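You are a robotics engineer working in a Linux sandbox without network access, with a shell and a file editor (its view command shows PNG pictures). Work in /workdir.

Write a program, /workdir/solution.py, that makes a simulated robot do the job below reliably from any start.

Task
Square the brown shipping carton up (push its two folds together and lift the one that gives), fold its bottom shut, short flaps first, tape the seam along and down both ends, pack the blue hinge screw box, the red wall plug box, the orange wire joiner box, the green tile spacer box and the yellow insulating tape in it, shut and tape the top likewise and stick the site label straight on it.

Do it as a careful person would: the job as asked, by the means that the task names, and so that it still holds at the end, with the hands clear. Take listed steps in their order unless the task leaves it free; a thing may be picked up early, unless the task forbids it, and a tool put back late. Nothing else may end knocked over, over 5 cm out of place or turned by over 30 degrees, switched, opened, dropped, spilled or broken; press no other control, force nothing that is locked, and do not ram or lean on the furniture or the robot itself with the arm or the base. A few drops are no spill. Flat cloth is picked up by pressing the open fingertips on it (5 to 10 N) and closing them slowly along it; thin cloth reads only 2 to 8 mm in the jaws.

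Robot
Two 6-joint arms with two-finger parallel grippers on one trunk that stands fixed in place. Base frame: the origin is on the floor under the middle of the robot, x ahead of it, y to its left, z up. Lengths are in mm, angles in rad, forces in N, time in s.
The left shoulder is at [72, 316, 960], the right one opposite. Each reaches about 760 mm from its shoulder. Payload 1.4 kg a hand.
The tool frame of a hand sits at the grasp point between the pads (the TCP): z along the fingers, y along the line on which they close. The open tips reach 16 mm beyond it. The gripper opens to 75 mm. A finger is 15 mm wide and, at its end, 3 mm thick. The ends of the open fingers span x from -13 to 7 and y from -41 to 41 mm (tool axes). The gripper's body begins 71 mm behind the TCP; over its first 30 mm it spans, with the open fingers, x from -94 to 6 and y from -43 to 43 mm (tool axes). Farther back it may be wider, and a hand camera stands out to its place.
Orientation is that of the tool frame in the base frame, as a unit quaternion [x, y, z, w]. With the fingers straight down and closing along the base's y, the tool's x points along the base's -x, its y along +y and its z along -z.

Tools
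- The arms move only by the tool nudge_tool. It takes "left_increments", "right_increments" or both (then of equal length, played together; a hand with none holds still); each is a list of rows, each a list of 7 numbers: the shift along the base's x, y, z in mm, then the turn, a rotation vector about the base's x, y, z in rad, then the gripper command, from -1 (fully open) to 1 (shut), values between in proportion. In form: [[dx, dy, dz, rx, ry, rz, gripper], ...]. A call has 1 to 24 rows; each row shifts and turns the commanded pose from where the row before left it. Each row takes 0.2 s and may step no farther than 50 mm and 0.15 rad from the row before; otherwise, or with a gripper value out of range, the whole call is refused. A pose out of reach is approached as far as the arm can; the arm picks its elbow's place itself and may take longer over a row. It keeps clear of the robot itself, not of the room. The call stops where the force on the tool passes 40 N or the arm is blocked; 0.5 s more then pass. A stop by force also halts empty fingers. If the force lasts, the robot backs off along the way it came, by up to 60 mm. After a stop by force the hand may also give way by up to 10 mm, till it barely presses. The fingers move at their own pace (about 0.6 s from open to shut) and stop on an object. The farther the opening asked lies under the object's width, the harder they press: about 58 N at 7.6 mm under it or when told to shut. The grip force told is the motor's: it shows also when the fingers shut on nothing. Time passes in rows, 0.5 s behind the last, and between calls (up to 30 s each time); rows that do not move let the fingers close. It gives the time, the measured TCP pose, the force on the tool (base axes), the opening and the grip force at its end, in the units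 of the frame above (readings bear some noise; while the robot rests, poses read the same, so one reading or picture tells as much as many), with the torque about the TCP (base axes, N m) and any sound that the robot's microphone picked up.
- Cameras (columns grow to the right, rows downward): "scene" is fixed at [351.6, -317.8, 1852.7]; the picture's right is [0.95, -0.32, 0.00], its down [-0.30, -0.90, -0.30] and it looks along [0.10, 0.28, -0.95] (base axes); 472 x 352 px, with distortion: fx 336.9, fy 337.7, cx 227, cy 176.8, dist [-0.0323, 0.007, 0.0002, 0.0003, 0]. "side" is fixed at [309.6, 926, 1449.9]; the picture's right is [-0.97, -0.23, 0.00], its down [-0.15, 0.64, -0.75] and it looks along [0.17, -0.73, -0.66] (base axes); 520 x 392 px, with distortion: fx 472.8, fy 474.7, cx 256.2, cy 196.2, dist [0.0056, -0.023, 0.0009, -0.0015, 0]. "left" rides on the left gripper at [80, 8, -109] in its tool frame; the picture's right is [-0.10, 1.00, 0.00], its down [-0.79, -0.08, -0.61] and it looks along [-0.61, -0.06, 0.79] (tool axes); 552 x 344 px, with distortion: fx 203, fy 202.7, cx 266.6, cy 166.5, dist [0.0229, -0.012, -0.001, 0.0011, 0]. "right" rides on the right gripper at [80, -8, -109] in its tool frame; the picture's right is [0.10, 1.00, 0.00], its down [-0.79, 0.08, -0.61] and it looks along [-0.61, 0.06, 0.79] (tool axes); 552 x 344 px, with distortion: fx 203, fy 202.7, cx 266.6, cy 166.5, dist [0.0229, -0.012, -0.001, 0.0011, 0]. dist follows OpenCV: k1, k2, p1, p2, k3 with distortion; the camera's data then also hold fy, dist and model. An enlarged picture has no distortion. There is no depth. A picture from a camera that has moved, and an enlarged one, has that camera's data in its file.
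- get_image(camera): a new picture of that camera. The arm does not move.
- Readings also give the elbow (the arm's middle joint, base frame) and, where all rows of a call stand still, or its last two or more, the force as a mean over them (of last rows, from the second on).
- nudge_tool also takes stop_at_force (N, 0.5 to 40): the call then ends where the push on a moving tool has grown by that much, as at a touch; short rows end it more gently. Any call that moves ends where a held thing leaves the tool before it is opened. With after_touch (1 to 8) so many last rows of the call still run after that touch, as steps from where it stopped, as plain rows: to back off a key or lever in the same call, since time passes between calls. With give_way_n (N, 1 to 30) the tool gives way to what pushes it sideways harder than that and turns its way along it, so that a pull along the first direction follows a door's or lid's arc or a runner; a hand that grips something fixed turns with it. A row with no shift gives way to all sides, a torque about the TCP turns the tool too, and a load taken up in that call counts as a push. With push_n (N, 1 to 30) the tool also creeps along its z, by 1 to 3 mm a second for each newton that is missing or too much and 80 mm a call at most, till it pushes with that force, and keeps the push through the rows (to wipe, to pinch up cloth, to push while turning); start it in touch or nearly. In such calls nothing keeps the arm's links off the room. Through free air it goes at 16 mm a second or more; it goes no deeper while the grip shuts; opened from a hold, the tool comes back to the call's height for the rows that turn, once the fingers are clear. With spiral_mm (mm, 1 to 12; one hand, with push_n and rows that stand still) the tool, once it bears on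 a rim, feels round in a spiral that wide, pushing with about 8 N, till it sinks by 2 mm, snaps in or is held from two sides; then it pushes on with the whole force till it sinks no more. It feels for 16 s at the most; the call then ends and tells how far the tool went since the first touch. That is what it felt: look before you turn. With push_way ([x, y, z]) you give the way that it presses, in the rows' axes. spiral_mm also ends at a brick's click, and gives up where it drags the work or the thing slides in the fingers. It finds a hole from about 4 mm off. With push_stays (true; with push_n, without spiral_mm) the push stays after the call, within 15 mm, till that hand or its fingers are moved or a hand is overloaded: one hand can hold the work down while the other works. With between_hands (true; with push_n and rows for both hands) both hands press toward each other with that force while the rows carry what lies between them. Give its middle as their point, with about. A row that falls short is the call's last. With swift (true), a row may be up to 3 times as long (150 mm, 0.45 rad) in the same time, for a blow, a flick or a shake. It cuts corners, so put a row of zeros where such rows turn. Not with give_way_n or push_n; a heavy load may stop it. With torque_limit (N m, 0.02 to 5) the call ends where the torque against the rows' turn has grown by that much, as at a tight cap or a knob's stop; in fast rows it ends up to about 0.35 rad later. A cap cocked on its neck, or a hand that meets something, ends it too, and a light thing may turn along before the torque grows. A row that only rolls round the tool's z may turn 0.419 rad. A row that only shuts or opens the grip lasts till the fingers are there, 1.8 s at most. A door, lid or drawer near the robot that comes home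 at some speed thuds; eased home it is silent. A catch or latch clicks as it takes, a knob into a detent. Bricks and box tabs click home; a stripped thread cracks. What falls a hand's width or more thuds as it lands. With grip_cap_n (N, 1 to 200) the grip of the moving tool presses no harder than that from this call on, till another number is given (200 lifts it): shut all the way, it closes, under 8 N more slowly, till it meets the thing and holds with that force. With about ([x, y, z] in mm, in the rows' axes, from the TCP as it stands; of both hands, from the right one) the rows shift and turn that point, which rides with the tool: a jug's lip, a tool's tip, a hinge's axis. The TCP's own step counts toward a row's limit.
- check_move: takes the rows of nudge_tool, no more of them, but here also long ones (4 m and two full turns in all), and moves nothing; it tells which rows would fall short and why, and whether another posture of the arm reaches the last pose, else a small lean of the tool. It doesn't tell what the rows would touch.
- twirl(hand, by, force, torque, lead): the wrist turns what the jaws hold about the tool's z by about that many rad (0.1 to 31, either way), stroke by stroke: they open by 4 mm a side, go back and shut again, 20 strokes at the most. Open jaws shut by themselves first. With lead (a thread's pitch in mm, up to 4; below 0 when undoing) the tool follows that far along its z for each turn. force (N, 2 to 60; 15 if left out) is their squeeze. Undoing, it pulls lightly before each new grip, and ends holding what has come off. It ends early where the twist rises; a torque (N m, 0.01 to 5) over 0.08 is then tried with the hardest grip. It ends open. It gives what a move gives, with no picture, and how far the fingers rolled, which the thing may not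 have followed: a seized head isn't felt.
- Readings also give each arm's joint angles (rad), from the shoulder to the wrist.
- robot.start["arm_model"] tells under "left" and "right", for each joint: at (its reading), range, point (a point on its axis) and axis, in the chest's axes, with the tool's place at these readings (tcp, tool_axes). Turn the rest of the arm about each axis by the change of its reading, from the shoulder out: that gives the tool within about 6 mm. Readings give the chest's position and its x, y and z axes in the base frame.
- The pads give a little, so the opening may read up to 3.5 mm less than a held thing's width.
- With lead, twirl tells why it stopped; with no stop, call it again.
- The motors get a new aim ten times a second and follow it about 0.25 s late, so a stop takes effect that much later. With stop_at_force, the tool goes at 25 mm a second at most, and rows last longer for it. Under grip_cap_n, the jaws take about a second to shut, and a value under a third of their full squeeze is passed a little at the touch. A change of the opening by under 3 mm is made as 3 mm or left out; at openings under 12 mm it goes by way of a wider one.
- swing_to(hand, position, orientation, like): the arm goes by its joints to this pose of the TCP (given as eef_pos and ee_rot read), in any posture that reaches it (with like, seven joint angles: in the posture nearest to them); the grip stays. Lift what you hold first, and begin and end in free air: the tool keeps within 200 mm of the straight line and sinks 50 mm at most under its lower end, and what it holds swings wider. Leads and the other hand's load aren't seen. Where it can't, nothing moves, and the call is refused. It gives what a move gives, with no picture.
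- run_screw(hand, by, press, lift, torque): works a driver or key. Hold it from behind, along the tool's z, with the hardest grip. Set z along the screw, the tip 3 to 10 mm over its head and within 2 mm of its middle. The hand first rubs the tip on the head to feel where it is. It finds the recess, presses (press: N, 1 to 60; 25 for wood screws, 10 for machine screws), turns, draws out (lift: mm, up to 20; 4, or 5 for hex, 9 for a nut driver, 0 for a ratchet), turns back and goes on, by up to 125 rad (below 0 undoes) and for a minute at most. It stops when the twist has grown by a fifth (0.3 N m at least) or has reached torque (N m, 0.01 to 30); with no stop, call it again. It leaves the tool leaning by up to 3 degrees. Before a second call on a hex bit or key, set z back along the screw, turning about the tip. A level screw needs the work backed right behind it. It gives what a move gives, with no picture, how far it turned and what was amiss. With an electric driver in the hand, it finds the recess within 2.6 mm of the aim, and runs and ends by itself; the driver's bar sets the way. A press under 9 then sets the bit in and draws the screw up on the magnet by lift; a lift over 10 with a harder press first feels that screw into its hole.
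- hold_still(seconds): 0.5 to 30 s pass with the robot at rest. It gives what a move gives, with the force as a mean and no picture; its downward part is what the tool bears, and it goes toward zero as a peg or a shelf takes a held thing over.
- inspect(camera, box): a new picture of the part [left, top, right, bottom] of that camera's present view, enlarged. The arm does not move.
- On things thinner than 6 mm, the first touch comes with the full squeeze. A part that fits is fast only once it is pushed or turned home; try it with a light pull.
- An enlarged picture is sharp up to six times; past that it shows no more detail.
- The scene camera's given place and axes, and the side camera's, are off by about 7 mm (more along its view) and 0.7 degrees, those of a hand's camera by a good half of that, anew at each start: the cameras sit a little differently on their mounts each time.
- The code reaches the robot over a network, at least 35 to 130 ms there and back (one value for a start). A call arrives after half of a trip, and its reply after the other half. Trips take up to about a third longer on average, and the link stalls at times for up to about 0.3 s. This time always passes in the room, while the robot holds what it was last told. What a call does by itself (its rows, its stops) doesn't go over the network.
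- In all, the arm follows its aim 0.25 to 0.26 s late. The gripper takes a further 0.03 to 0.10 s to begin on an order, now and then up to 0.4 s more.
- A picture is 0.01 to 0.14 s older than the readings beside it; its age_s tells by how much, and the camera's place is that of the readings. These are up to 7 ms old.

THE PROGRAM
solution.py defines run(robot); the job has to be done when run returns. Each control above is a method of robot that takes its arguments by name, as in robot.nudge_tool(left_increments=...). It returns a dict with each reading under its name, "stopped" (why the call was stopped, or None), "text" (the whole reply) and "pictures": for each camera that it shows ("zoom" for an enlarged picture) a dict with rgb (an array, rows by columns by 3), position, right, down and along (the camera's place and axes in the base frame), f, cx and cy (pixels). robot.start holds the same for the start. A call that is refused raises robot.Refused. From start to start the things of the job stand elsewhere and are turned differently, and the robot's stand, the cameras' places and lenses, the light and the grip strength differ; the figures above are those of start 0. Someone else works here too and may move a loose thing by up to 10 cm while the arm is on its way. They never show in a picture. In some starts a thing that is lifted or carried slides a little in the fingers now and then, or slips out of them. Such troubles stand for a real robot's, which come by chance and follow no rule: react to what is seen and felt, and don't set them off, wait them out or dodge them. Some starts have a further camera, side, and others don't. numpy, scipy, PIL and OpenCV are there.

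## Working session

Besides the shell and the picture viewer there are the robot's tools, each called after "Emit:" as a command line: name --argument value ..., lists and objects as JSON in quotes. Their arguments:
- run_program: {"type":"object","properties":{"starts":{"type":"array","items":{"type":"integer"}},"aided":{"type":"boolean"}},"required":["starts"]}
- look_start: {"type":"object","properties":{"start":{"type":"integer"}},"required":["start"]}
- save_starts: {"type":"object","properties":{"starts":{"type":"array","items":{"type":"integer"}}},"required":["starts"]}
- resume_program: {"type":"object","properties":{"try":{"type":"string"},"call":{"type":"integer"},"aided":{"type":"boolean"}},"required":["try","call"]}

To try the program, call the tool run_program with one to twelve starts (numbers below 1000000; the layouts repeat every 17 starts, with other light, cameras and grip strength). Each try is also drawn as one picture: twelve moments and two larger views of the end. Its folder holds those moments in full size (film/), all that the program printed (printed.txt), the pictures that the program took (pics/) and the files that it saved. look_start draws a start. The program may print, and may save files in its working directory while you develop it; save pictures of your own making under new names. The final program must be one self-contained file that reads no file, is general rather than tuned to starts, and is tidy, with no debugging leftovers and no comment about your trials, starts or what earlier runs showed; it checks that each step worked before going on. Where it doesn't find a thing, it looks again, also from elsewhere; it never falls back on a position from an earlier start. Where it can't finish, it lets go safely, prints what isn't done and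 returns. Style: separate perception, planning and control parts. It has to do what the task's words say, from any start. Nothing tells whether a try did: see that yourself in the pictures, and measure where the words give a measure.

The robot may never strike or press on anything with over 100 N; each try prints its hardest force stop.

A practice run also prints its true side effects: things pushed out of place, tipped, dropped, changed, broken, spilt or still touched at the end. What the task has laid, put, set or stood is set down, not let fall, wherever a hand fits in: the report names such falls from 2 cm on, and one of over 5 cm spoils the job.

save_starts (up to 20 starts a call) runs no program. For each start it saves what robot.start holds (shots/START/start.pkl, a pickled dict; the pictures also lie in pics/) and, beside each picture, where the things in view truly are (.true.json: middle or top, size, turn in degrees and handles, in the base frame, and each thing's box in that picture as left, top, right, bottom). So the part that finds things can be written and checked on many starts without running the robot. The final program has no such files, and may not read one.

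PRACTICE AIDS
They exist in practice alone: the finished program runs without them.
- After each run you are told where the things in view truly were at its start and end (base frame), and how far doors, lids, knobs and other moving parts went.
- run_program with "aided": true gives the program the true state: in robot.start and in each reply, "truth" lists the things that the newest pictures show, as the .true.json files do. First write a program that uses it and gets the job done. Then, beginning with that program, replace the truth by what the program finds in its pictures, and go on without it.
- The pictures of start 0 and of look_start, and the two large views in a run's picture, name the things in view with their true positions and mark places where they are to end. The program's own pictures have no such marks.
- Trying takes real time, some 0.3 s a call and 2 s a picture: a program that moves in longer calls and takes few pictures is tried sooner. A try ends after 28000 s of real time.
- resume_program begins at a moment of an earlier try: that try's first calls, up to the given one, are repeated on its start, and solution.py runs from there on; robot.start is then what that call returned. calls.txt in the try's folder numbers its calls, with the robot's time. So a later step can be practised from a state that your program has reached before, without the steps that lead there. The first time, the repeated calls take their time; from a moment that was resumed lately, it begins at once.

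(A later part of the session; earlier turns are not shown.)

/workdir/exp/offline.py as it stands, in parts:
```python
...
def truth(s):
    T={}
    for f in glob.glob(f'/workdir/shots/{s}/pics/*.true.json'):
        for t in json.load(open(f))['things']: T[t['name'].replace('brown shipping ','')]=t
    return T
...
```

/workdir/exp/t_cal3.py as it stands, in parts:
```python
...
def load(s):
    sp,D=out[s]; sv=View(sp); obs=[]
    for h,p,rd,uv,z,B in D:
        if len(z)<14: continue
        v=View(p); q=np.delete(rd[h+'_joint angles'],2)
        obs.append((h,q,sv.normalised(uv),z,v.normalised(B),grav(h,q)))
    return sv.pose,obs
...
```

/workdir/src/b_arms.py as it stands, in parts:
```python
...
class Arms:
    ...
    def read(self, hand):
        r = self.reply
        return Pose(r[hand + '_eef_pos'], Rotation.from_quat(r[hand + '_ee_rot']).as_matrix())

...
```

```bash
cd /workdir; cat src/g_see.py exp/offline.py exp/c1.py
```

```text
# ======================================================================================
# Perception: things on the table, by their coloured outlines
# ======================================================================================
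DIRECTIONS = ring((0, 0, 0), 1)[:, :2]


def disc(radius):
    return cv2.getStructuringElement(cv2.MORPH_ELLIPSE, (2 * round(radius) + 1,) * 2)


class Chart:
    """Pictures taken from one place, laid flat on a level: columns run along x and rows along y."""

    def __init__(self, views, low, high, z, step=1.25):
        self.eye, self.low, self.z, self.step = views[0].pose.p, np.array(low, float), z, step
        x, y = np.meshgrid(np.arange(low[0], high[0], step), np.arange(low[1], high[1], step))
        self.points = np.dstack([x, y, np.full_like(x, z)])
        self.paint(views)

    def paint(self, views):
        self.rgb = np.zeros(self.points.shape, np.uint8)
        for view in views:
            colours, seen = view.sample(self.points)
            self.rgb[seen] = colours[seen]
        self.hsv = cv2.cvtColor(cv2.GaussianBlur(self.rgb, (0, 0), 0.8), cv2.COLOR_RGB2HSV).astype(int)

    def coloured(self, low, high, saturation):
        hue = (self.hsv[..., 0] - low) % 180
        return (hue <= high - low) & (self.hsv[..., 1] >= saturation) & (self.hsv[..., 2] > 25)

    def patches(self, mask, least, close=3.0, thin=2.0):
        """Convex outlines (x, y) of the mask's patches of at least that area, the largest first."""
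        mask = cv2.morphologyEx(mask.astype(np.uint8), cv2.MORPH_CLOSE, disc(close / self.step))
        cv2.drawContours(mask, cv2.findContours(mask, cv2.RETR_EXTERNAL, cv2.CHAIN_APPROX_SIMPLE)[0], -1, 1, cv2.FILLED)
        mask = cv2.morphologyEx(mask, cv2.MORPH_OPEN, disc(thin / self.step))
        hulls = [cv2.convexHull(c) for c in cv2.findContours(mask, cv2.RETR_EXTERNAL, cv2.CHAIN_APPROX_SIMPLE)[0]]
        hulls = [(self.low + self.step * h[:, 0]).astype(np.float32) for h in hulls]
        return sorted((h for h in hulls if cv2.contourArea(h) >= least), key=cv2.contourArea, reverse=True)

    def shadow(self, points):
        """Where points in space show on the chart."""
        return self.eye[:2] + (points - self.eye)[..., :2] * ((self.z - self.eye[2]) / (points[..., 2:] - self.eye[2]))

    def fit(self, pairs, z, yaws):
        """The level pose that lays each shape's outline on its patch, and the misfit in mm."""
        reach = [(patch @ DIRECTIONS.T).max(0) for _, patch in pairs]

        def misfit(x):
            pose = flat_pose(x[0], x[1], z, x[2] / 50)
            gaps = np.concatenate([(self.shadow(pose * shape) @ DIRECTIONS.T).max(0) - r for (shape, _), r in zip(pairs, reach)])
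            return gaps - np.clip(np.median(gaps), -1.5, 1.5)

        best = min((least_squares(misfit, [*pairs[0][1].mean(0), 50 * yaw], loss='cauchy') for yaw in yaws), key=lambda r: r.cost)
        return flat_pose(best.x[0], best.x[1], z, best.x[2] / 50), float(np.sqrt(np.mean(best.fun ** 2)))


Sighting = collections.namedtuple('Sighting', 'pose misfit')
NOT_SEEN = Sighting(None, math.inf)


def best_of(fits):
    return min((Sighting(*f) for f in fits), key=lambda s: s.misfit, default=NOT_SEEN)


def long_way(patch):
    _, (a, b), angle = cv2.minAreaRect(patch)
    return rad(angle if a > b else angle + 90)


def find_goods(chart, goods, foot=TABLE_Z):
    length, width, height = goods.size
    shape = np.vstack([ring((0, 0, s * height / 2), length / 2) for s in (-1, 1)]) if goods.round else corners(goods.size)
    patches = [p for p in chart.patches(chart.coloured(*goods.hue), 0.3 * length * width) if cv2.contourArea(p) < 3.5 * length * width]
    return best_of(chart.fit([(shape, p)], foot + height / 2, long_way(p) + (vec(0) if goods.round else vec(0, -0.6, 0.6, 1.57)))
                   for p in patches[:5])


def find_gun(chart):
    patches = chart.patches(chart.coloured(*GUN_RED), 1500, close=1.5)[:6]
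    fits = []
    for handle, hub in itertools.permutations(patches, 2):
        way = np.subtract(cv2.minAreaRect(hub)[0], cv2.minAreaRect(handle)[0])
        if abs(norm(way) - norm(HUB[:2])) < 45:
            fits.append(chart.fit([(corners(HANDLE), handle), (ring(HUB, HUB_RADIUS), hub)], GUN_Z, [math.atan2(way[1], way[0]) - 0.18]))
    return best_of(fits)


def find_label(chart):
    """The white label, on a chart at its own height; its fixed end is the one with the dark feeder behind it."""
    blue, area = cv2.GaussianBlur(chart.rgb[..., 2], (0, 0), 0.8), LABEL[0] * LABEL[1]
    patches = [p for level in range(70, 250, 15) for p in chart.patches(blue > level, 0.6 * area, close=4, thin=7)]
    patches = sorted(patches, key=lambda p: abs(cv2.contourArea(p) - area))[:8]
    found = best_of(chart.fit([(corners(vec(*LABEL) - (3, 3, 0)), p)], chart.z, [long_way(p)]) for p in patches)
    if found.pose is None:
        return found
    beside = np.array([[x, y, 0] for x in (48, 56, 64) for y in (-48, 48)] + [[70, y, 0] for y in (-25, 0, 25)])
    ways = [found.pose, found.pose * Pose(R=rot(Z, math.pi))]
    pixels = [(((way * beside)[:, :2] - chart.low) / chart.step).astype(int).clip(0, np.array(blue.shape[::-1]) - 1) for way in ways]
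    return Sighting(ways[int(np.argmin([chart.hsv[p[:, 1], p[:, 0], 2].mean() for p in pixels]))], found.misfit)


def find_board(chart):
    """The instruction board's foot, x pointing behind it, and its width; None if there is no such white sheet."""
    blue = chart.rgb[..., 2]
    table = np.median(blue[chart.coloured(8, 35, 30)])
    for patch in chart.patches((blue > 1.3 * table) & (chart.points[..., 0] > 480), 25000, close=6, thin=16)[:1]:
        outline = cv2.approxPolyDP(patch, 5, True)[:, 0].astype(float)
        sides = [(a, b) for a, b in zip(outline, np.roll(outline, 1, 0)) if abs(b[1] - a[1]) > 200]
        for a, b in sorted(sides, key=lambda s: s[0][0] + s[1][0])[:1]:
            return flat_pose(*(a + b) / 2, TABLE_Z, wrap(math.atan2(a[0] - b[0], b[1] - a[1]), math.pi)), norm(b - a) + 30
    return None


# ======================================================================================
# Perception: the carton, by its edges
# ======================================================================================
def box_edges(boxes, piece):
    """The boxes' longer edges in short pieces: their two ends, and a point just outside each."""
    pieces = []
    for box in boxes:
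        for a, b, c in ((0, 1, 2), (1, 2, 0), (2, 0, 1)):
            if box.half[a] > 10:
                cuts = np.linspace(-box.half[a], box.half[a], max(1, round(2 * box.half[a] / piece)) + 1)
                local = np.zeros((4, len(cuts) - 1, 3, 3))
                local[..., a] = np.column_stack([cuts[:-1], cuts[1:], (cuts[:-1] + cuts[1:]) / 2])
                local[..., b] = vec(1, 1, -1, -1)[:, None, None] * (box.half[b] + vec(0, 0, 0.4))
                local[..., c] = vec(1, -1, 1, -1)[:, None, None] * (box.half[c] + vec(0, 0, 0.4))
                pieces.append(box.pose * local.reshape(-1, 3, 3))
    return np.vstack(pieces)


def in_sight(eye, points, boxes, balls):
    """Which points neither the boxes nor the balls hide from the eye."""
    free = np.ones(len(points), bool)
    for box in boxes:
        start, way = (points - box.pose.p) @ box.pose.R, (eye - points) @ box.pose.R + 1e-9
        ends = np.stack([(-box.half - start) / way, (box.half - start) / way])
        enter, leave = ends.min(0).max(1), ends.max(0).min(1)
        free &= (enter > leave) | (leave < 0) | (enter > 1)
    if balls is not None:
        far = np.linalg.norm(points - eye, axis=1)[:, None]
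        offset = balls[:, :3] - eye
        along = (points - eye) / far @ offset.T
        free &= ~((along > 0) & (along < far) & ((offset ** 2).sum(1) - along ** 2 < (balls[:, 3] + 3) ** 2)).any(1)
    return free


def edge_profiles(view, ends, normals, reach):
    """For each piece of edge, how much of an edge the picture shows at each half pixel across it."""
    picture = cv2.GaussianBlur(np.log(view.rgb.astype(np.float32) + 10), (0, 0), 0.6)
    along = np.linspace(0.12, 0.88, 9)[:, None, None]
    across = np.arange(-2 * reach - 1, 2 * reach + 2)[:, None] / 2
    spots = (ends[:, None, None, 0] * (1 - along) + ends[:, None, None, 1] * along + normals[:, None, None] * across).astype(np.float32)
    rows = spots.reshape(-1, len(across), 2)
    colours = cv2.remap(picture, rows[..., 0], rows[..., 1], cv2.INTER_LINEAR, borderMode=cv2.BORDER_REPLICATE)
    colours = colours.reshape(*spots.shape[:3], 3)
    slope = np.median(colours[:, :, 2:] - colours[:, :, :-2], axis=1)
    strength = np.abs(slope.mean(-1)) + np.abs(slope[..., 0] - slope[..., 2])
    return strength / (strength + 0.03)


def fit_edges(views, build, start, spread, hidden=None, piece=28.0):
    """Parameters for which the boxes that `build` makes of them lie on the pictures' edges.

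    Also gives the share of the edges in sight that the pictures bear out.
    """
    x, start, spread = np.array(start, float), np.array(start, float), np.array(spread, float)
    rng = np.random.default_rng(0)
    for scale in (1.0, 0.4, 0.15, 0.05):
        boxes, tables, slopes = build(x), [], []
        pieces = box_edges(boxes, piece)
        nudged = [box_edges(build(x + d), piece)[:, 2] for d in np.diag(0.01 * spread)]
        for view in views:
            pixels = view.project(pieces)
            way = pixels[:, 1] - pixels[:, 0]
            length = np.linalg.norm(way, axis=1) + 1e-9
            keep = view.inside(pixels, 2).all(1) & (length > 5) & (pieces[:, 2, 2] > TABLE_Z - 2)
            keep &= ((pieces[:, 2] - view.pose.p) @ view.pose.R[:, 2] > 30) & in_sight(view.pose.p, pieces[:, 2], boxes, hidden)
            if keep.any():
                normals = (way[:, ::-1] * (1, -1) / length[:, None])[keep]
                slope = scale * np.column_stack([((view.project(n[keep]) - pixels[keep, 2]) * normals).sum(1) * 100 for n in nudged])
                tables.append((view, pixels[keep, :2], normals))
                slopes.append(slope)
        if not tables:
            return x, 0.0
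        slopes = np.vstack(slopes)
        reach = int(min(120, 8 + 2.5 * np.linalg.norm(slopes, axis=1).max()))
        profiles = np.vstack([edge_profiles(*t, reach) for t in tables])
        mean, deviation, rows = np.zeros(len(x)), np.ones(len(x)), np.arange(len(profiles))
        for _ in range(12):
            blur = max(0.6, 0.25 * np.median(np.linalg.norm(slopes * deviation, axis=1)))
            table = cv2.GaussianBlur(profiles, (0, 1), 2 * blur) - cv2.blur(profiles, (int(16 * blur) + 25, 1))
            trials = mean + deviation * rng.normal(size=(2500, len(x)))
            columns = np.clip(2 * (trials @ slopes.T + reach), 0, 4 * reach).round().astype(int)
            score = table[rows, columns].mean(1) - 0.001 * (((x + scale * spread * trials - start) / spread) ** 2).sum(1)
            elite = trials[np.argsort(score)[-60:]]
            mean, deviation = elite.mean(0), 0.3 * deviation + 0.7 * elite.std(0)
        x = x + scale * spread * mean
    near = np.clip(2 * (slopes @ mean + reach)[:, None] + np.arange(-2, 3), 0, 4 * reach).round().astype(int)
    return x, float(np.mean(profiles[rows[:, None], near].max(1) > 0.3))


def find_flat_carton(chart, views, hidden=None):
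    """The flat carton: its two dark slots give the first guess, its edges the pose."""
    grey = np.log(chart.rgb.mean(-1, dtype=np.float32) + 10)
    card = cv2.blur(chart.coloured(8, 30, 45).astype(np.float32), (21, 21)) > 0.6
    dark = cv2.blur(np.minimum(cv2.morphologyEx(grey, cv2.MORPH_BLACKHAT, disc(6 / chart.step)), 0.5) * card, (3, 3))
    along = np.arange(-132, 133, 6)
    weights = np.where(np.abs(along) > 51, 1.0, -0.7)
    guesses = []
    for yaw in np.radians(np.arange(-40, 41, 2)):
        shifts = np.outer(along / chart.step, (math.cos(yaw), math.sin(yaw))).round().astype(int)
        score = sum(w * np.roll(dark, -s[::-1], (0, 1)) for w, s in zip(weights, shifts))
        row, column = np.unravel_index(np.argmax(score), score.shape)
        guesses.append((score[row, column], (*chart.points[row, column, :2], yaw)))
    guess = max(guesses)[1]
    x, share = fit_edges(views, lambda x: flat_carton_boxes(flat_pose(x[0], x[1], FLAT_TOP, x[2])), guess, (8, 4, 0.03), hidden)
    return flat_pose(x[0], x[1], FLAT_TOP, x[2]), share
import glob,pickle,json,sys,os
for f in sorted(glob.glob('/workdir/src/[a-y]_*.py')): exec(compile(open(f).read(),f,'exec'))
np.set_printoptions(precision=1,suppress=True,linewidth=200)
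def start(s): return pickle.load(open(f'/workdir/shots/{s}/start.pkl','rb'))
def truth(s):
    T={}
    for f in glob.glob(f'/workdir/shots/{s}/pics/*.true.json'):
        for t in json.load(open(f))['things']: T[t['name'].replace('brown shipping ','')]=t
    return T
def rundir(n): return glob.glob('/workdir/runs/%03d_*'%n)[0]
def bright(im): return (255*np.clip(im*min(2.5,230/np.percentile(im,99.5))/255,0,1)**0.8).astype(np.uint8)
def grid(ims,cols):
    ims=list(ims)
    while len(ims)%cols: ims.append(ims[0]*0)
    return np.vstack([np.hstack(ims[i:i+cols]) for i in range(0,len(ims),cols)])
def show(im,name='a'): cv2.imwrite(f'/workdir/v/{name}.png',im[...,::-1] if im.ndim==3 else im)
def snaps(n,pat=''):
    return [pickle.load(open(f,'rb')) for f in sorted(glob.glob(rundir(n)+'/s[0-9]*%s*.pkl'%pat))]
def rpose(rd,h): return Pose(rd[h+'_eef_pos'],Rotation.from_quat(rd[h+'_ee_rot']).as_matrix())
def draw_balls(im,v,B,k=1,col=(0,255,0)):
    uv=v.project(B[:,:3]); d=(v.pose.inv()*B[:,:3])[:,2]
    for (a,b),dd,r in zip(uv,d,B[:,3]):
        if dd>10: cv2.circle(im,(int((a+.5)*k),int((b+.5)*k)),max(1,int(k*r*v.K[0,0]/dd)),col,1)

def aims(run):
    """call -> (aims, reply, kw)"""
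    H=pickle.load(open(rundir(run)+'/hist.pkl','rb')); out={}
    if H[0][0]==0: aim={h:Pose(*H[0][1][0][h]) for h in HANDS}
    else: st=start(8); aim={h:rpose(st,h) for h in HANDS}
    for e in H:
        if e[0]==0: continue
        n,name,kw,rep=e
        for h in HANDS:
            rows=kw.get(h+'_increments',[]) if name=='nudge_tool' else []
            for row in rows: aim[h]=Pose(aim[h].p+row[:3],exp_rot(row[3:6])@aim[h].R)
            if rows and (rep['stopped'] or h+' hand out of reach' in rep['text']): aim[h]=rpose(rep,h)
        if 'left_eef_pos' in rep: out[n]=(dict(aim),rep,kw)
    return out
def snaps2(n,s,pat=''):
    return [pickle.load(open(f,'rb')) for f in sorted(glob.glob('/workdir/runs/%03d_start%d/s[0-9]*%s*.pkl'%(n,s,pat)))]
def plane(x0,x1,y0,y1,z,k=1.0):
    xs=np.arange(x1,x0,-k); ys=np.arange(y1,y0,-k)
    return np.stack(np.broadcast_arrays(xs[:,None],ys[None,:],float(z)),-1)
def mosaic(views,P):
    out=np.zeros(P.shape[:2]+(3,),np.uint8)
    for v in views:
        c,m=v.sample(P); out[m]=c[m]
    return out

def draw_boxes(v,boxes,hidden=None,k=2,col=(0,255,0),im=None):
    if im is None: im=cv2.resize(bright(v.rgb),None,fx=k,fy=k,interpolation=cv2.INTER_CUBIC)
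    P=box_edges(boxes,14); ok=in_sight(v.pose.p,P[:,2],boxes,hidden)
    for u in (v.project(P[ok,2])+.5)*k-.5: cv2.circle(im,(int(u[0]*8),int(u[1]*8)),8,col,-1,cv2.LINE_AA,3)
    return im
def parkq(h): return vec(-1.45,-0.15,1.75,1.45,math.pi/2,0)
def tile(r,name,box):
    p=r.inspect(camera='scene',box=[int(b) for b in box])['pictures']['zoom']; r.shots+=1
    pickle.dump((p,{k:v for k,v in r.last.items() if k!='pictures'},dict(r.truth)),open('s%03d_%s_scene.pkl'%(r.shots,name),'wb'))
def body(r):
    A=fresh(r); boxes=[Box(Pose((500,0,780)),(700,1400,90)),Box(Pose((800,0,900)),(400,1400,400))]
    for h in HANDS: travel(A,h,arm_frames(h,parkq(h))[4],boxes)
    v=View(r.get_image(camera='scene')['pictures']['scene']); r.snap('whole')
    for x in (350,650):
        for y in (400,0,-400):
            uv=v.project(np.array([[x+a,y+b,740] for a in(-170,170) for b in(-215,215)])); c=(uv.min(0)+uv.max(0))/2
            w=max(np.ptp(uv[:,0]),np.ptp(uv[:,1])*472/352)/2; s=vec(w,w*352/472); c=np.clip(c,s,vec(472,352)-s)
            tile(r,'tile',[*(c-s),*(c+s)])
    rng=np.random.default_rng(3)
    for h in HANDS:
        S=Space(h,hand_balls(0),boxes); n=0; A.set_grip(**{h:SHUT})
        while n<14:
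            R=fwd(rng.uniform(15,95),SIDE[h]*rng.uniform(-100,20))@rot(Z,rng.uniform(-3,3))
            T=Pose((rng.uniform(330,520),SIDE[h]*rng.uniform(-80,380),rng.uniform(860,980)),R)
            if (R@vec(-.61,0,.79))[2]>-0.45 or not S.fits(T,0.15,20): continue
            try: travel(A,h,T,boxes)
            except Blocked: continue
            n+=1; r.snap('p',h); r.snap('tip'+h,'scene',A.read(h)*TIP,200)
        travel(A,h,arm_frames(h,parkq(h))[4],boxes)
```

```bash
cd /workdir; ls runs | tail -20; ls runs/052_start8 | head -20; cat exp/h1.py exp/h2.py; cat exp/t_cal3.py; cat exp/layouts.py; python3 - <<'E'
exec(open('/workdir/exp/offline.py').read())
T=truth(8)
for k,t in T.items(): print(k,{a:b for a,b in t.items() if a not in('name','box')})
E
```

```text
041_start8
042_start8
043_start8
044_start8
045_start8
046_start8
047_start8
048_start8
049_start8
050_start8
051_start8
052_start8
053_start8
054_start8
055_start8
056_start8
057_start13
057_start2
057_start3
057_start8
calls.txt
film
film.png
hist.pkl
log.txt
pics
printed.txt
s001_a_side.pkl
s001_a_side.png
s002_g_side.pkl
s002_g_side.png
s003_g_side.pkl
s003_g_side.png
s004_g_side.pkl
s004_g_side.png
s005_g_side.pkl
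s005_g_side.png
s006_g_side.pkl
s006_g_side.png
s007_g_side.pkl
def body(r):
    A=resume(r,45,202)
    K=frameK(look(r,'a')); H=true_gun(r,A,held(-72,(36.3,-2.4,22.1)))
    def g(steps,tag,step=12,x=0,pic=False):
        A.go('right',[gunK(K,H,*s,x=x) for s in steps],step=step); where(A,K,H,tag)
        if pic: r.snap(tag,'side',K*vec(0,-70,TOP),330); r.carton()
    g([(-100,TOP+30,35)],'over')
    for F in (0.5,1.5,2.5,3.5,5): g([(-100,TOP+12,35,0,-F)],'F%g'%F,pic=True)
    g([(-100,TOP+35,35)],'up')
    for x,y in ((14,-65),(26,-35),(-14,-5)):
        g([(y,TOP+35,25)],'over',x=x); g([(y,TOP+12,25,0,-5)],'x%d'%x,x=x,pic=True); g([(y,TOP+35,25)],'up',x=x)
    g([(-END-40,TOP+30,60),(-END-35,TOP-25,70)],'side',step=25); H=true_gun(r,A,H)
    for F in (0.5,1.5,2.5,3.5): g([(-END-12,TOP-25,70,F,0)],'leg%g'%F)
    g([(-END-12,TOP-85,70,3.5,0)],'down',step=8,pic=True)
    g([(-END-12,TOP-5,70,3.5,0)],'upp',step=8,pic=True)
    g([(-END-60,TOP+10,60),(-END-120,TOP+30,20)],'away',step=20,pic=True)
    A.go('left',[palm(K,38,85,dz=0,F=4,az=-45),palm(K,38,85,dz=80,az=-45)],step=15); look(r,'free')
    r.snap('sc','scene',K*vec(0,-30,TOP),400)
def body(r):
    A=resume(r,47,215)
    K=frameK(look(r,'a')); H=true_gun(r,A,held(-72,(34,-5.7,24)))
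    def g(steps,tag,step=12,x=3,pic=False):
        A.go('right',[gunK(K,H,*s,x=x) for s in steps],step=step); where(A,K,H,tag)
        if pic: r.snap(tag,'side',K*vec(0,-110,TOP-20),220); r.carton()
    g([(-END-14,TOP-30,68)],'low',pic=True)
    for F in (1,2,3,4,5,6): g([(-END-12,TOP-30,68,F,0)],'leg%g'%F,pic=F in(2,4,6))
    true_gun(r,A,H)
    g([(-END-12,TOP-70,70,6,0)],'down',step=8,pic=True)
    g([(-END-20,TOP-70,70)],'off',step=8,pic=True)
    g([(-END-50,TOP-70,70)],'off50',step=8,pic=True)
    g([(-END-90,TOP-40,60)],'off90',step=8,pic=True)
    g([(-END-120,TOP+30,20)],'away',step=20,pic=True)
    r.snap('sc','scene',K*vec(0,-90,TOP),250)
    r.snap('hand','right')
exec(open('/workdir/exp/offline.py').read())
out=pickle.load(open('/tmp/cal.pkl','rb')); TC=pickle.load(open('/tmp/truecams.pkl','rb'))
def grav(h,q):
    sh,el,pi,wr,T=arm_frames(h,q); pts,ax=joint_axes(h,q); tau=np.zeros(6)
    for m,p,n in((1.4,(sh+el)/2,2),(1.0,(el+pi)/2,3),(0.45,(pi+wr)/2,4),(0.35,wr,5),(0.65,T*vec(-38,0,-95),6)):
        tau[:n]+=(np.cross(ax,p-pts)[:n]@(-Z*m*9.81))/1000
    return tau
def dp(x): return Pose(x[:3],exp_rot(x[3:6]/1000))
MT={(s,h):find_mount(h,[View(start(s)['pictures'][h])]) for s in out for h in HANDS}
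def load(s):
    sp,D=out[s]; sv=View(sp); obs=[]
    for h,p,rd,uv,z,B in D:
        if len(z)<14: continue
        v=View(p); q=np.delete(rd[h+'_joint angles'],2)
        obs.append((h,q,sv.normalised(uv),z,v.normalised(B),grav(h,q)))
    return sv.pose,obs
def pts(S,o):
    d=np.c_[o[2],np.ones(len(o[2]))]@S.R.T; return S.p+d*((o[3]-S.p[2])/d[:,2])[:,None]
if __name__=='__main__':
  for s in out:
    p0,obs=load(s); S=Pose(*TC[s])
    for h in HANDS:
        print(s,h,'mount shift',MT[s,h].p-MOUNT[h].p); O=[o for o in obs if o[0]==h]
        def cam(x,o):
            return arm_frames(h,o[1]+(x[:6]+x[6:12]*o[5])/1000)[4]*Pose((0,0,0),exp_rot(x[12:15]/1000))*MT[s,h]
        def res(x):
            r=[x/np.r_[[40]*6,[3,3,3,15,15,15],[7]*3]]
            for o in O:
                c=cam(x,o).inv()*pts(S,o); r.append(((c[:,:2]/c[:,2:]-o[4])*203/1.5).ravel())
            return np.concatenate(r)
        x=least_squares(res,np.zeros(15),loss='soft_l1').x; print('   off',x[:6].round(),'flex',x[6:12],'mrot',x[12:],'rms %.2f'%(1.5*np.sqrt((res(x)[15:]**2).mean())))
        for o in O:
            I=cam(x,o).inv(); ok,rv,tv=cv2.solvePnP(pts(S,o),o[4],np.eye(3),None,log_rot(I.R).reshape(3,1),I.p.reshape(3,1).copy(),True)
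            C=Pose(tv.ravel(),exp_rot(rv.ravel())).inv(); T=C*I*arm_frames(h,o[1]+(x[:6]+x[6:12]*o[5])/1000)[4]; T1=arm_frames(h,o[1]+(x[:6]+x[6:12]*o[5])/1000)[4]; T0=arm_frames(h,o[1])[4]
            if s in(2,8): print('      n',len(o[3]),'q',np.degrees(o[1]).round(),'true-read',T.p-T0.p,'res',T.p-T1.p,'rot',(1000*log_rot(T.R@T1.R.T)).round())
exec(open('/workdir/exp/offline.py').read())
SS=sorted(int(f.split('/')[3]) for f in glob.glob('/workdir/shots/*/start.pkl'))
LAY={}
for s in SS:
    L=LAY.setdefault(s%17,{'starts':[],'board':[],'edge':[]}); L['starts'].append(s)
    for k,t in truth(s).items():
        if not k.startswith('carton '): L.setdefault(k,[]).append((*t['centre'][:2],t['yaw']))
    v=View(start(s)['pictures']['scene']); ch=Chart([v],(100,-750),(1000,650),740,2.5); b=find_board(ch)
    if b: L['board'].append((*b[0].p[:2],deg(b[0].yaw),b[1]))
for k in sorted(LAY):
    L=LAY[k]; print(k,L['starts'],'carton',L.get('carton'),'board',np.round(L['board']).astype(int).tolist())
pickle.dump(LAY,open('/workdir/old/layouts.pkl','wb'))
carton {'centre': [470.0, 0.0, 742.0], 'size': [240.0, 101.0, 4.0], 'yaw': -90.0, 'tilt': 0, 'foot_top_z': [740.0, 743.0]}
blue hinge screw box {'centre': [334.0, 324.0, 759.0], 'size': [90.0, 52.0, 38.0], 'yaw': 128.0, 'tilt': 0, 'foot_top_z': [740.0, 778.0]}
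carton inside {'top': [425.0, 0.0, 828.0], 'size': [228.0, 158.0], 'yaw': -90.0}
red wall plug box {'centre': [338.0, 191.0, 760.0], 'size': [95.0, 55.0, 40.0], 'yaw': 36.0, 'tilt': 0, 'foot_top_z': [740.0, 780.0]}
orange wire joiner box {'centre': [647.0, 234.0, 758.0], 'size': [75.0, 48.0, 36.0], 'yaw': 154.0, 'tilt': 0, 'foot_top_z': [740.0, 776.0]}
green tile spacer box {'centre': [455.0, 246.0, 757.0], 'size': [85.0, 54.0, 34.0], 'yaw': -9.0, 'tilt': 0, 'foot_top_z': [740.0, 774.0]}
yellow insulating tape {'centre': [480.0, 332.0, 749.0], 'size': [56.0, 56.0, 19.0], 'yaw': 23.0, 'tilt': 0, 'foot_top_z': [740.0, 759.0]}
site label {'centre': [390.0, -515.0, 815.0], 'size': [76.0, 114.0, 0.0], 'yaw': -90.0, 'tilt': 0, 'foot_top_z': [814.0, 816.0]}
carton back bottom flap {'centre': [376.0, -170.0, 752.0], 'handles': [[341.0, -209.0, 752.0]], 'moves': 'turns', 'axis': [0.0, -1.0, 0.0], 'pivot': [419.0, -170.0, 752.0], 'now': 0.0, 'shut_open': [90.0, 0.0]}
carton front bottom flap {'centre': [376.0, 0.0, 742.0], 'handles': [[341.0, 39.0, 742.0]], 'moves': 'turns', 'axis': [0.0, 1.0, 0.0], 'pivot': [419.0, 0.0, 742.0], 'now': 0.0, 'shut_open': [90.0, 0.0]}
carton back wall {'centre': [470.0, -170.0, 752.0], 'moves': 'turns', 'axis': [-1.0, 0.0, 0.0], 'pivot': [470.0, -290.0, 750.0], 'now': 178.0, 'shut_open': [90.0, 0.0]}
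carton left bottom flap {'centre': [380.0, 35.0, 749.0], 'handles': [[345.0, 8.0, 750.0]], 'moves': 'turns', 'axis': [0.0, -1.0, 0.03], 'pivot': [423.0, 35.0, 749.0], 'now': 0.0, 'shut_open': [90.0, 0.0]}
carton left wall {'centre': [470.0, 35.0, 749.0], 'moves': 'turns', 'axis': [-1.0, 0.0, 0.0], 'pivot': [470.0, -50.0, 750.0], 'now': 2.0, 'shut_open': [90.0, 0.0]}
carton back top flap {'centre': [564.0, -170.0, 752.0], 'handles': [[599.0, -170.0, 752.0]], 'moves': 'turns', 'axis': [0.0, 1.0, 0.0], 'pivot': [521.0, -170.0, 752.0], 'now': 0.0, 'shut_open': [90.0, 0.0]}
carton right top flap {'centre': [560.0, -205.0, 745.0], 'handles': [[595.0, -205.0, 745.0]], 'moves': 'turns', 'axis': [0.0, -1.0, 0.03], 'pivot': [517.0, -205.0, 745.0], 'now': -0.0, 'shut_open': [90.0, 0.0]}
carton left top flap {'centre': [560.0, 35.0, 749.0], 'handles': [[595.0, 35.0, 749.0]], 'moves': 'turns', 'axis': [0.0, 1.0, -0.03], 'pivot': [517.0, 35.0, 749.0], 'now': 0.0, 'shut_open': [90.0, 0.0]}
```

View /workdir/start0/pics/000_side.png

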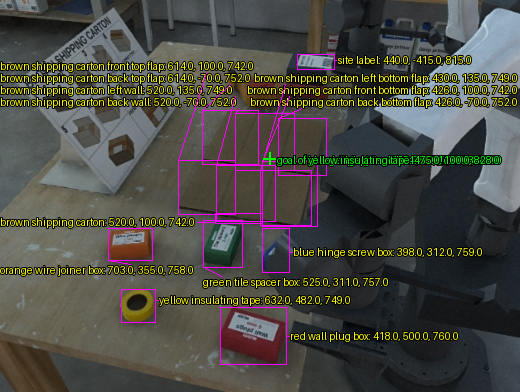

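```bash
cd /workdir; python3 - <<'E'
import pickle,numpy as np
L=pickle.load(open('old/lay.pkl','rb'))
for k in sorted(L):
    d=L[k]
    print(k,' '.join('%s%s'%(n.split()[0][:3]+n.split()[-1][0],np.round(np.array(v if np.ndim(v)==1 else v[0])).astype(int).tolist()) for n,v in d.items() if n!='starts' and len(v)).replace(', ',','))
E
./lg 31 | grep -v '^ *#' | cut -c1-220 | head -40; ./lg 52 | grep -v '^ *#' | cut -c1-200 | tail -48
```

```text
0 carc[520,100,-90] blub[398,312,68] redb[418,500,-6] orab[703,355,-160] greb[525,311,-90] yelt[632,482,-110] gung[544,-291,2] labl[440,-415,-90] boab[817,-8,0,436]
CARTON carton [477.0, 8.0, 742.0] yaw -89.0 tilt 0 bbf=-0.1 btf=0 bw=89.4 lbf=1.3 ltf=0 lw=90.6 rbf=0 rtf=0 rw=90.6
TRUE carton [476.9 9.3 828.8] x [-1.5 100. -0.3] z [100. 1.5 -0.1] n 10 res 1.0
 travel left clear 26 -> 31 margin 0.12
CARTON carton [484.0, 10.0, 742.0] yaw -92.0 tilt 0 bbf=-0.1 btf=0 bw=93.3 fbf=-0 lbf=1.3 lw=86.7 rbf=0 rtf=0 rw=86.7
TRUE carton [483.6 5.2 828.7] x [3.9 99.9 2. ] z [99.9 -3.9 0.3] n 10 res 3.1
CARTON carton [482.0, 15.0, 747.0] yaw -95.0 tilt 4 bbf=-8.4 bw=96 fbf=0 lbf=1.3 lw=84 rbf=0 rtf=0 rw=84
TRUE carton [487. 5.9 833.9] x [8.3 99.6 3.2] z [99.5 -8.1 -6.3] n 9 res 5.9
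th 0 margin 0.27 want [476.9 9.3 843.6]
CARTON carton [470.0, 16.0, 758.0] yaw -94.0 tilt 8 bbf=-7.6 bw=96.1 fbf=0 lbf=1.2 lw=83.9 rbf=0 rtf=0 rw=83.9
TRUE carton [481.4 6.9 844.3] x [8. 99.7 2.3] z [98.8 -7.6 -13.5] n 9 res 6.3
th 15 margin 0.14 want [441.4 4.9 876. ]
CARTON carton [413.0, 11.0, 795.0] yaw -94.0 tilt 23 bbf=-7.5 bw=96.6 fbf=0 lbf=1.2 lw=83.4 rbf=0 rtf=0 rw=83.4
TRUE carton [446.2 1.5 875.5] x [8.7 99.6 -0.3] z [92.1 -8.1 -38.2] n 9 res 6.9
th 30 margin 0.05 want [413.3 0.4 900.2]
CARTON carton [358.0, 6.0, 832.0] yaw -94.0 tilt 40 bbf=-7.1 bw=96.8 fbf=0 lbf=1.2 lw=83.2 rbf=0 rtf=0 rw=83.2
TRUE carton [412.9 -3.6 899.3] x [9.1 99.5 -3. ] z [77.1 -8.9 -63. ] n 9 res 7.1
th 45 margin -0.00 want [390.4 -4.4 914.5]
CARTON carton [305.0, 4.0, 863.0] yaw -93.0 tilt 58 bbf=-6.3 btf=0 bw=96.8 fbf=0 lbf=1.1 rbf=0 rtf=0 rw=83.2
TRUE carton [378.9 -6.9 910.2] x [9.9 99.4 -5.5] z [53.9 -10. -83.6] n 9 res 6.3
th 60 margin -0.02 want [369.7 -9.6 917.9]
CARTON carton [295.0, 5.0, 869.0] yaw -93.0 tilt 62 bbf=-6.2 bw=96.8 fbf=0 lbf=1.1 lw=83.2 rbf=0 rtf=0 rw=83.2
TRUE carton [371.2 -5.4 910.2] x [7.6 99.5 -6.2] z [46.9 -9.1 -87.8] n 9 res 7.1
th 68 margin 0.01 want [392.3 -9.6 900.2]
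CARTON carton [317.0, 10.0, 883.0] yaw -91.0 tilt 73 bbf=-5.5 btf=0 bw=104.4 fbf=0 lbf=1.2 rbf=0 rtf=0 rw=75.6
TRUE carton [400.2 -10.1 909.9] x [11.5 98.7 -11.1] z [29.9 -14.1 -94.4] n 9 res 14.1
th 78 margin 0.05 want [419.7 -9.6 892.4]
CARTON carton [339.0, 12.0, 889.0] yaw -89.0 tilt 82 bbf=-3.9 btf=0 bw=106.7 fbf=0 lbf=1.2 rbf=0 rtf=0 rw=73.3
TRUE carton [425.1 -10.9 903.7] x [10.2 98.5 -13.9] z [15.2 -15.3 -97.6] n 9 res 16.4
th 90 margin 0.09 want [450.1 -9.7 877. ]
CARTON carton [364.0, 13.0, 894.0] yaw -89.0 tilt 93 bbf=2.2 bw=106 fbf=0 lbf=0.8 lw=74 rbf=0 rtf=0 rw=74
TRUE carton [449.2 -9.1 893.5] x [6.3 98.5 -16.1] z [-3. -15.9 -98.7] n 9 res 16.3
CARTON carton [360.0, 2.0, 876.0] yaw -83.0 tilt 90 bbf=1.4 bw=104.1 fbf=0 lbf=-0.8 lw=75.9 rbf=-0.1 rtf=0 rw=75.9
TRUE carton [446.9 -8.7 876.1] x [-4.2 99.9 -0.1] z [1.3 0. -100. ] n 9 res 14.3
GUN age 0 centre [490.0, -390.0, 771.0] tilt 2 low 736.0 in hand: handle [-34. 0.9 5.8] phi 87 c-h [-93.1 15. 4.9]
true gun age 0 roller [190.2 -417.5 -106.6] in hand [-270. -48.1 92.7] [-37.2 -2. 96.6] phi 91.0 tau -92.2 tilt 0 yaw -1.0
{'name': 'red tape gun', 'centre': [491.0, -388.0, 769.0], 'size': [307.0, 125.0, 58.0], 'yaw': -1.0, 'tilt': 0, 'foot_top_z': [740.0, 798.0], 'handles': [[397.0, -403.0, 769.0]], 'n': 281}
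 travel left clear 64 -> 28 margin 0.26
 travel right clear 55 -> 28 margin 0.13
CARTON carton [354.0, -23.0, 876.0] yaw -90.0 tilt 90 fbf=90.2 ftf=-1 lbf=90 ltf=-0 lw=87.7 rbf=90 rtf=0 rw=87.7
TRUE carton shear -2 [440.7 -25. 876.3] x [0. 100. 0.] z [0. 0. -100.] n 9 res 2.0
CARTON carton [366.0, -24.0, 918.0] yaw -88.0 tilt 105 fbf=90.2 ftf=-1 lbf=90 ltf=-0 lw=87.7 rbf=90 rtf=0 rw=87.7
TRUE carton shear -2 [450. -23.6 895.4] x [-2.5 100. 0.3] z [-26.5 -0.3 -96.4] n 9 res 2.0
CARTON carton [422.0, -25.0, 965.0] yaw -87.0 tilt 176 fbf=90.2 ftf=-1 lbf=90 ltf=-0 lw=87.7 rbf=90 rtf=0 rw=87.7
TRUE carton shear -2 [418.6 -22.8 878.7] x [-5.5 99.7 5.1] z [-99.8 -5.6 3.2] n 9 res 2.2
CARTON carton [452.0, -25.0, 970.0] yaw -87.0 tilt 176 fbf=90.2 ftf=-1 lbf=89.9 ltf=-0 lw=87.7 rbf=90 rtf=0 rw=87.7
TRUE carton shear -2 [451.1 -22.2 883.1] x [-5.6 99.7 5.5] z [-99.8 -5.7 1.3] n 9 res 2.0
CARTON carton [476.0, -23.0, 915.0] yaw -86.0 tilt 180 fbf=90.2 ftf=-1 lbf=89.9 ltf=-0 lw=87.7 rbf=89.9 rtf=0 rw=87.7
TRUE carton shear -2 [476.4 -25.6 828.4] x [-6.6 99.8 -0.6] z [-99.8 -6.6 -0. ] n 9 res 2.1
CARTON carton [476.0, -23.0, 915.0] yaw -86.0 tilt 180 fbf=90.2 ftf=-1 lbf=89.9 ltf=-0 lw=87.7 rbf=89.9 rtf=0 rw=87.7
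TRUE carton shear -2 [475.8 -25.7 828.3] x [-6.7 99.8 -0.8] z [-99.8 -6.7 0. ] n 9 res 2.0
 travel left clear 71 -> 30 margin 0.16
CARTON carton [485.0, -27.0, 915.0] yaw -89.0 tilt 180 btf=1.1 fbf=90.2 ftf=-0.3 ltf=-0 lw=87.7 rbf=89.9 rtf=0 rw=87.7
TRUE carton shear -2 [484.8 -29.6 828.2] x [-2.2 100. -1.1] z [-100. -2.2 0.1] n 9 res 2.3
CARTON carton [492.0, -25.0, 920.0] yaw -89.0 tilt 174 btf=1.1 fbf=90.2 ftf=-8.7 ltf=-0.1 lw=87.7 rbf=89.9 rtf=0 rw=87.7
TRUE carton shear -2 [483.5 -28.1 833.1] x [-1.8 100. -1.1] z [-99.4 -1.7 10.4] n 9 res 2.9
th 0 margin 0.21 want [475.8 -25.7 843.5]
CARTON carton [490.0, -26.0, 923.0] yaw -89.0 tilt 169 btf=1.1 fbf=90.2 ftf=-8 ltf=-0.2 lw=87.7 rbf=89.9 rtf=0 rw=87.7
TRUE carton shear -2 [473.9 -29.3 837.4] x [-1.2 100. -2. ] z [-98.2 -0.8 18.8] n 9 res 2.4
th 15 margin 0.08 want [456.1 -24. 854.2]
CARTON carton [487.0, -26.0, 922.0] yaw -90.0 tilt 152 btf=1.1 fbf=90.2 ftf=-6.9 ltf=-0.2 lw=87.7 rbf=89.9 rtf=0 rw=87.7
TRUE carton shear -2 [446.2 -30.9 845.4] x [-0.1 99.9 -4. ] z [-88.6 1.7 46.4] n 9 res 2.9
th 30 margin 0.00 want [438.4 -23.2 858.1]
CARTON carton [479.0, -24.0, 909.0] yaw -90.0 tilt 134 btf=1.1 fbf=90.2 ftf=-6.1 lbf=89.9 ltf=-0.2 lw=87.7 rbf=89.9 rtf=0 rw=87.7
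TRUE carton shear -2 [416. -28.4 849.3] x [-0.1 99.9 -4.3] z [-69.3 3. 72. ] n 10 res 2.5
th 45 margin -0.02 want [420.9 -23.3 855. ]
CARTON carton [478.0, -20.0, 901.0] yaw -91.0 tilt 127 btf=1.1 fbf=90.2 ftf=-6 lbf=89.9 ltf=-0.3 lw=87.7 rbf=89.9 rtf=0 rw=87.7
TRUE carton shear -2 [408.6 -24. 849.4] x [0.5 99.9 -4.4] z [-59.9 3.8 79.9] n 10 res 3.0
th 60 margin -0.02 want [401.7 -24.3 845.1]
CARTON carton [477.0, -21.0, 892.0] yaw -92.0 tilt 120 btf=1.1 fbf=90.2 ftf=-5.8 lbf=89.9 ltf=-0.3 lw=87.7 rbf=89.9 rtf=0 rw=87.7
TRUE carton shear -2 [402.3 -24. 847.5] x [1.8 99.9 -4.8] z [-51. 5.1 85.8] n 10 res 2.8
th 68 margin 0.00 want [413.7 -24.4 822.3]
CARTON carton [496.0, -27.0, 843.0] yaw -91.0 tilt 105 btf=1.1 fbf=90.2 ftf=-5.3 lbf=89.9 ltf=-0.3 lw=87.7 rbf=89.9 rtf=0 rw=87.7
TRUE carton shear -2 [411.9 -30. 821. ] x [0.4 99.8 -5.9] z [-25.4 5.8 96.5] n 10 res 3.0
th 78 margin 0.03 want [427.1 -24.5 810.2]
CARTON carton [511.0, -30.0, 822.0] yaw -89.0 tilt 97 btf=1.1 bw=92.3 fbf=90.2 ftf=-3.6 lbf=89.9 ltf=-0.4 lw=87.7 rtf=0 rw=87.7
TRUE carton shear -2 [424.8 -34.4 810.7] x [-2.5 99.7 -7.1] z [-13.3 6.7 98.9] n 10 res 2.6
th 90 margin 0.05 want [440. -24.6 793. ]
CARTON carton [527.0, -29.0, 802.0] yaw -88.0 tilt 90 btf=1.1 bw=92.3 fbf=90.2 ftf=-1.9 lbf=89.9 ltf=-0.6 lw=87.7 rtf=0 rw=87.7
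TRUE carton shear -2 [440.2 -36. 801.5] x [-5.5 99.6 -7.7] z [-0.8 7.7 99.7] n 10 res 2.3
CARTON carton [525.0, -14.0, 792.0] yaw -84.0 tilt 90 btf=1.1 bw=92.3 fbf=90.2 ftf=-1.4 lbf=89.9 ltf=-1 lw=87.7 rtf=0 rw=87.7
TRUE carton shear -2 [439.2 -26.7 792.1] x [-12.7 99.2 0.3] z [-0.3 -0.3 100. ] n 10 res 2.3Traceback (most recent call last):
  File "<stdin>", line 5, in <module>
  File "<stdin>", line 5, in <genexpr>
TypeError: object of type 'NoneType' has no len()
```

```bash
cd /workdir; python3 - <<'E'
import pickle,numpy as np
L=pickle.load(open('old/lay.pkl','rb'))
for k in sorted(L):
    d=L[k]
    print(k,' '.join('%s%s'%(n.split()[0][:3],np.round(np.array(v if np.ndim(v)==1 else v[0])).astype(int).tolist()) for n,v in d.items() if n!='starts' and v is not None and len(v)).replace(', ',','))
E
./lg 32 | grep -v '^ *#' | grep -E 'TRUE|trav' | cut -c1-120 | tail -12
```

```text
0 car[520,100,-90] blu[398,312,68] red[418,500,-6] ora[703,355,-160] gre[525,311,-90] yel[632,482,-110] gun[544,-291,2] lab[440,-415,-90] boa[817,-8,0,436]
1 car[470,50,-90] blu[350,421,-91] red[390,245,-2] ora[492,441,-33] gre[606,247,48] yel[635,362,-11] lab[390,-465,-90] boa[765,-58,0,440]
2 car[465,7,-100] blu[430,344,139] red[298,207,111] ora[410,226,11] gre[541,203,-175] yel[597,290,1] gun[428,-359,-7] lab[363,-529,-84] boa[611,-156,-2,434]
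3 car[405,-25,-73] blu[632,261,175] red[317,290,79] ora[415,285,-32] gre[428,180,72] yel[676,352,29] gun[530,-385,10] lab[512,-556,-129] boa[665,-65,12,421]
4 car[499,107,-83] blu[369,295,110] red[479,466,114] ora[537,361,-15] gre[357,452,-69] yel[637,421,-110] gun[564,-235,-2] lab[427,-442,-72] boa[690,98,6,425]
5 car[370,0,-90] blu[293,357,36] red[255,186,117] ora[459,380,-22] gre[366,179,-135] yel[540,229,-3] gun[394,-391,2] lab[290,-515,-90] boa[670,-102,0,441]
6 car[381,43,-83] blu[375,400,-103] red[339,281,-111] ora[573,176,96] gre[454,230,12] yel[524,382,116] lab[334,-505,-113] boa[695,-1,-11,431]
7 car[463,18,-107] blu[353,405,166] red[424,232,-176] ora[457,330,107] gre[617,207,-137] yel[557,375,-154] gun[496,-359,-5] lab[349,-523,-104] boa[701,-69,4,436]
8 car[470,0,-90] blu[334,324,128] red[338,191,36] ora[647,234,154] gre[455,246,-9] yel[480,332,23] gun[494,-391,2] lab[390,-515,-90] boa[759,-106,0,435]
9 car[437,26,-83] blu[430,354,91] red[337,292,-115] ora[633,298,80] gre[538,265,119] yel[641,445,59] gun[535,-323,-9] lab[450,-507,-78] boa[718,-18,0,441]
10 car[435,-18,-99] blu[531,406,177] red[316,202,-4] ora[426,370,85] gre[559,228,108] yel[271,311,-108] gun[390,-395,0] lab[373,-533,-115] boa[626,-134,3,413]
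11 car[420,0,-90] blu[291,390,-43] red[340,195,-2] ora[301,267,-178] gre[478,179,-174] yel[590,227,121] gun[444,-391,2] lab[340,-515,-90] boa[722,-111,0,435]
12 car[377,121,-75] blu[359,471,131] red[513,355,-79] ora[508,530,128] gre[638,459,-112] yel[354,373,176] lab[490,-396,-81] boa[775,61,0,414]
13 car[370,0,-90] blu[246,322,-175] red[274,216,-159] ora[346,375,93] gre[393,260,-102] yel[517,308,-164] lab[290,-515,-90] boa[691,-99,0,443]
14 car[393,-15,-82] blu[431,293,123] red[434,170,-9] ora[330,293,76] gre[567,261,-98] yel[699,267,84] lab[353,-528,-120] boa[676,-50,7,443]
15 car[404,-20,-103] blu[299,359,53] red[407,364,-74] ora[536,200,97] gre[339,230,58] yel[555,367,-28] gun[523,-356,0] lab[403,-553,-109] boa[637,-38,8,427]
16 car[520,50,-90] blu[462,410,132] red[440,245,-2] ora[567,318,176] gre[672,232,41] yel[634,423,-103] gun[544,-341,2] lab[440,-465,-90] boa[821,-51,0,440]
 travel left clear 22 -> 18 margin 0.68
 travel right clear 16 -> 19 margin 0.61
TRUE carton shear -0 [448. -14.1 876.1] x [-1.5 100. -0.2] z [0. -0.2 -100. ] n 9 res 0.7
TRUE carton shear -0 [448. -14.1 876.1] x [-1.5 100. -0.2] z [0. -0.2 -100. ] n 9 res 0.7
TRUE carton shear -3 [448.8 -7.8 876.1] x [-0.2 100. -0.2] z [0.4 -0.2 -100. ] n 9 res 4.0
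TRUE carton shear -5 [446.1 -4.7 876.1] x [-3.6 99.9 -0.1] z [0.5 -0.1 -100. ] n 9 res 5.5
TRUE carton shear -2 [455.8 14.9 876.1] x [-1.8 100. -0.2] z [0.3 -0.1 -100. ] n 9 res 2.6
TRUE carton shear -4 [451.3 20.9 876.1] x [2.1 100. -0.1] z [0.4 -0.2 -100. ] n 9 res 4.3
TRUE carton shear -3 [463.9 60.5 876.1] x [4.5 99.9 -0.1] z [0.4 -0.1 -100. ] n 9 res 3.7
TRUE carton shear -4 [461.7 65.1 876.1] x [6.9 99.8 0.2] z [-0.4 0.2 -100. ] n 9 res 4.1
TRUE carton shear -4 [467.4 80.9 876.1] x [7.2 99.7 -0.2] z [0.4 -0.2 -100. ] n 9 res 4.8
TRUE carton shear -4 [466.6 82.1 876.1] x [7.2 99.7 0.2] z [-0.4 0.2 -100. ] n 9 res 4.8
```

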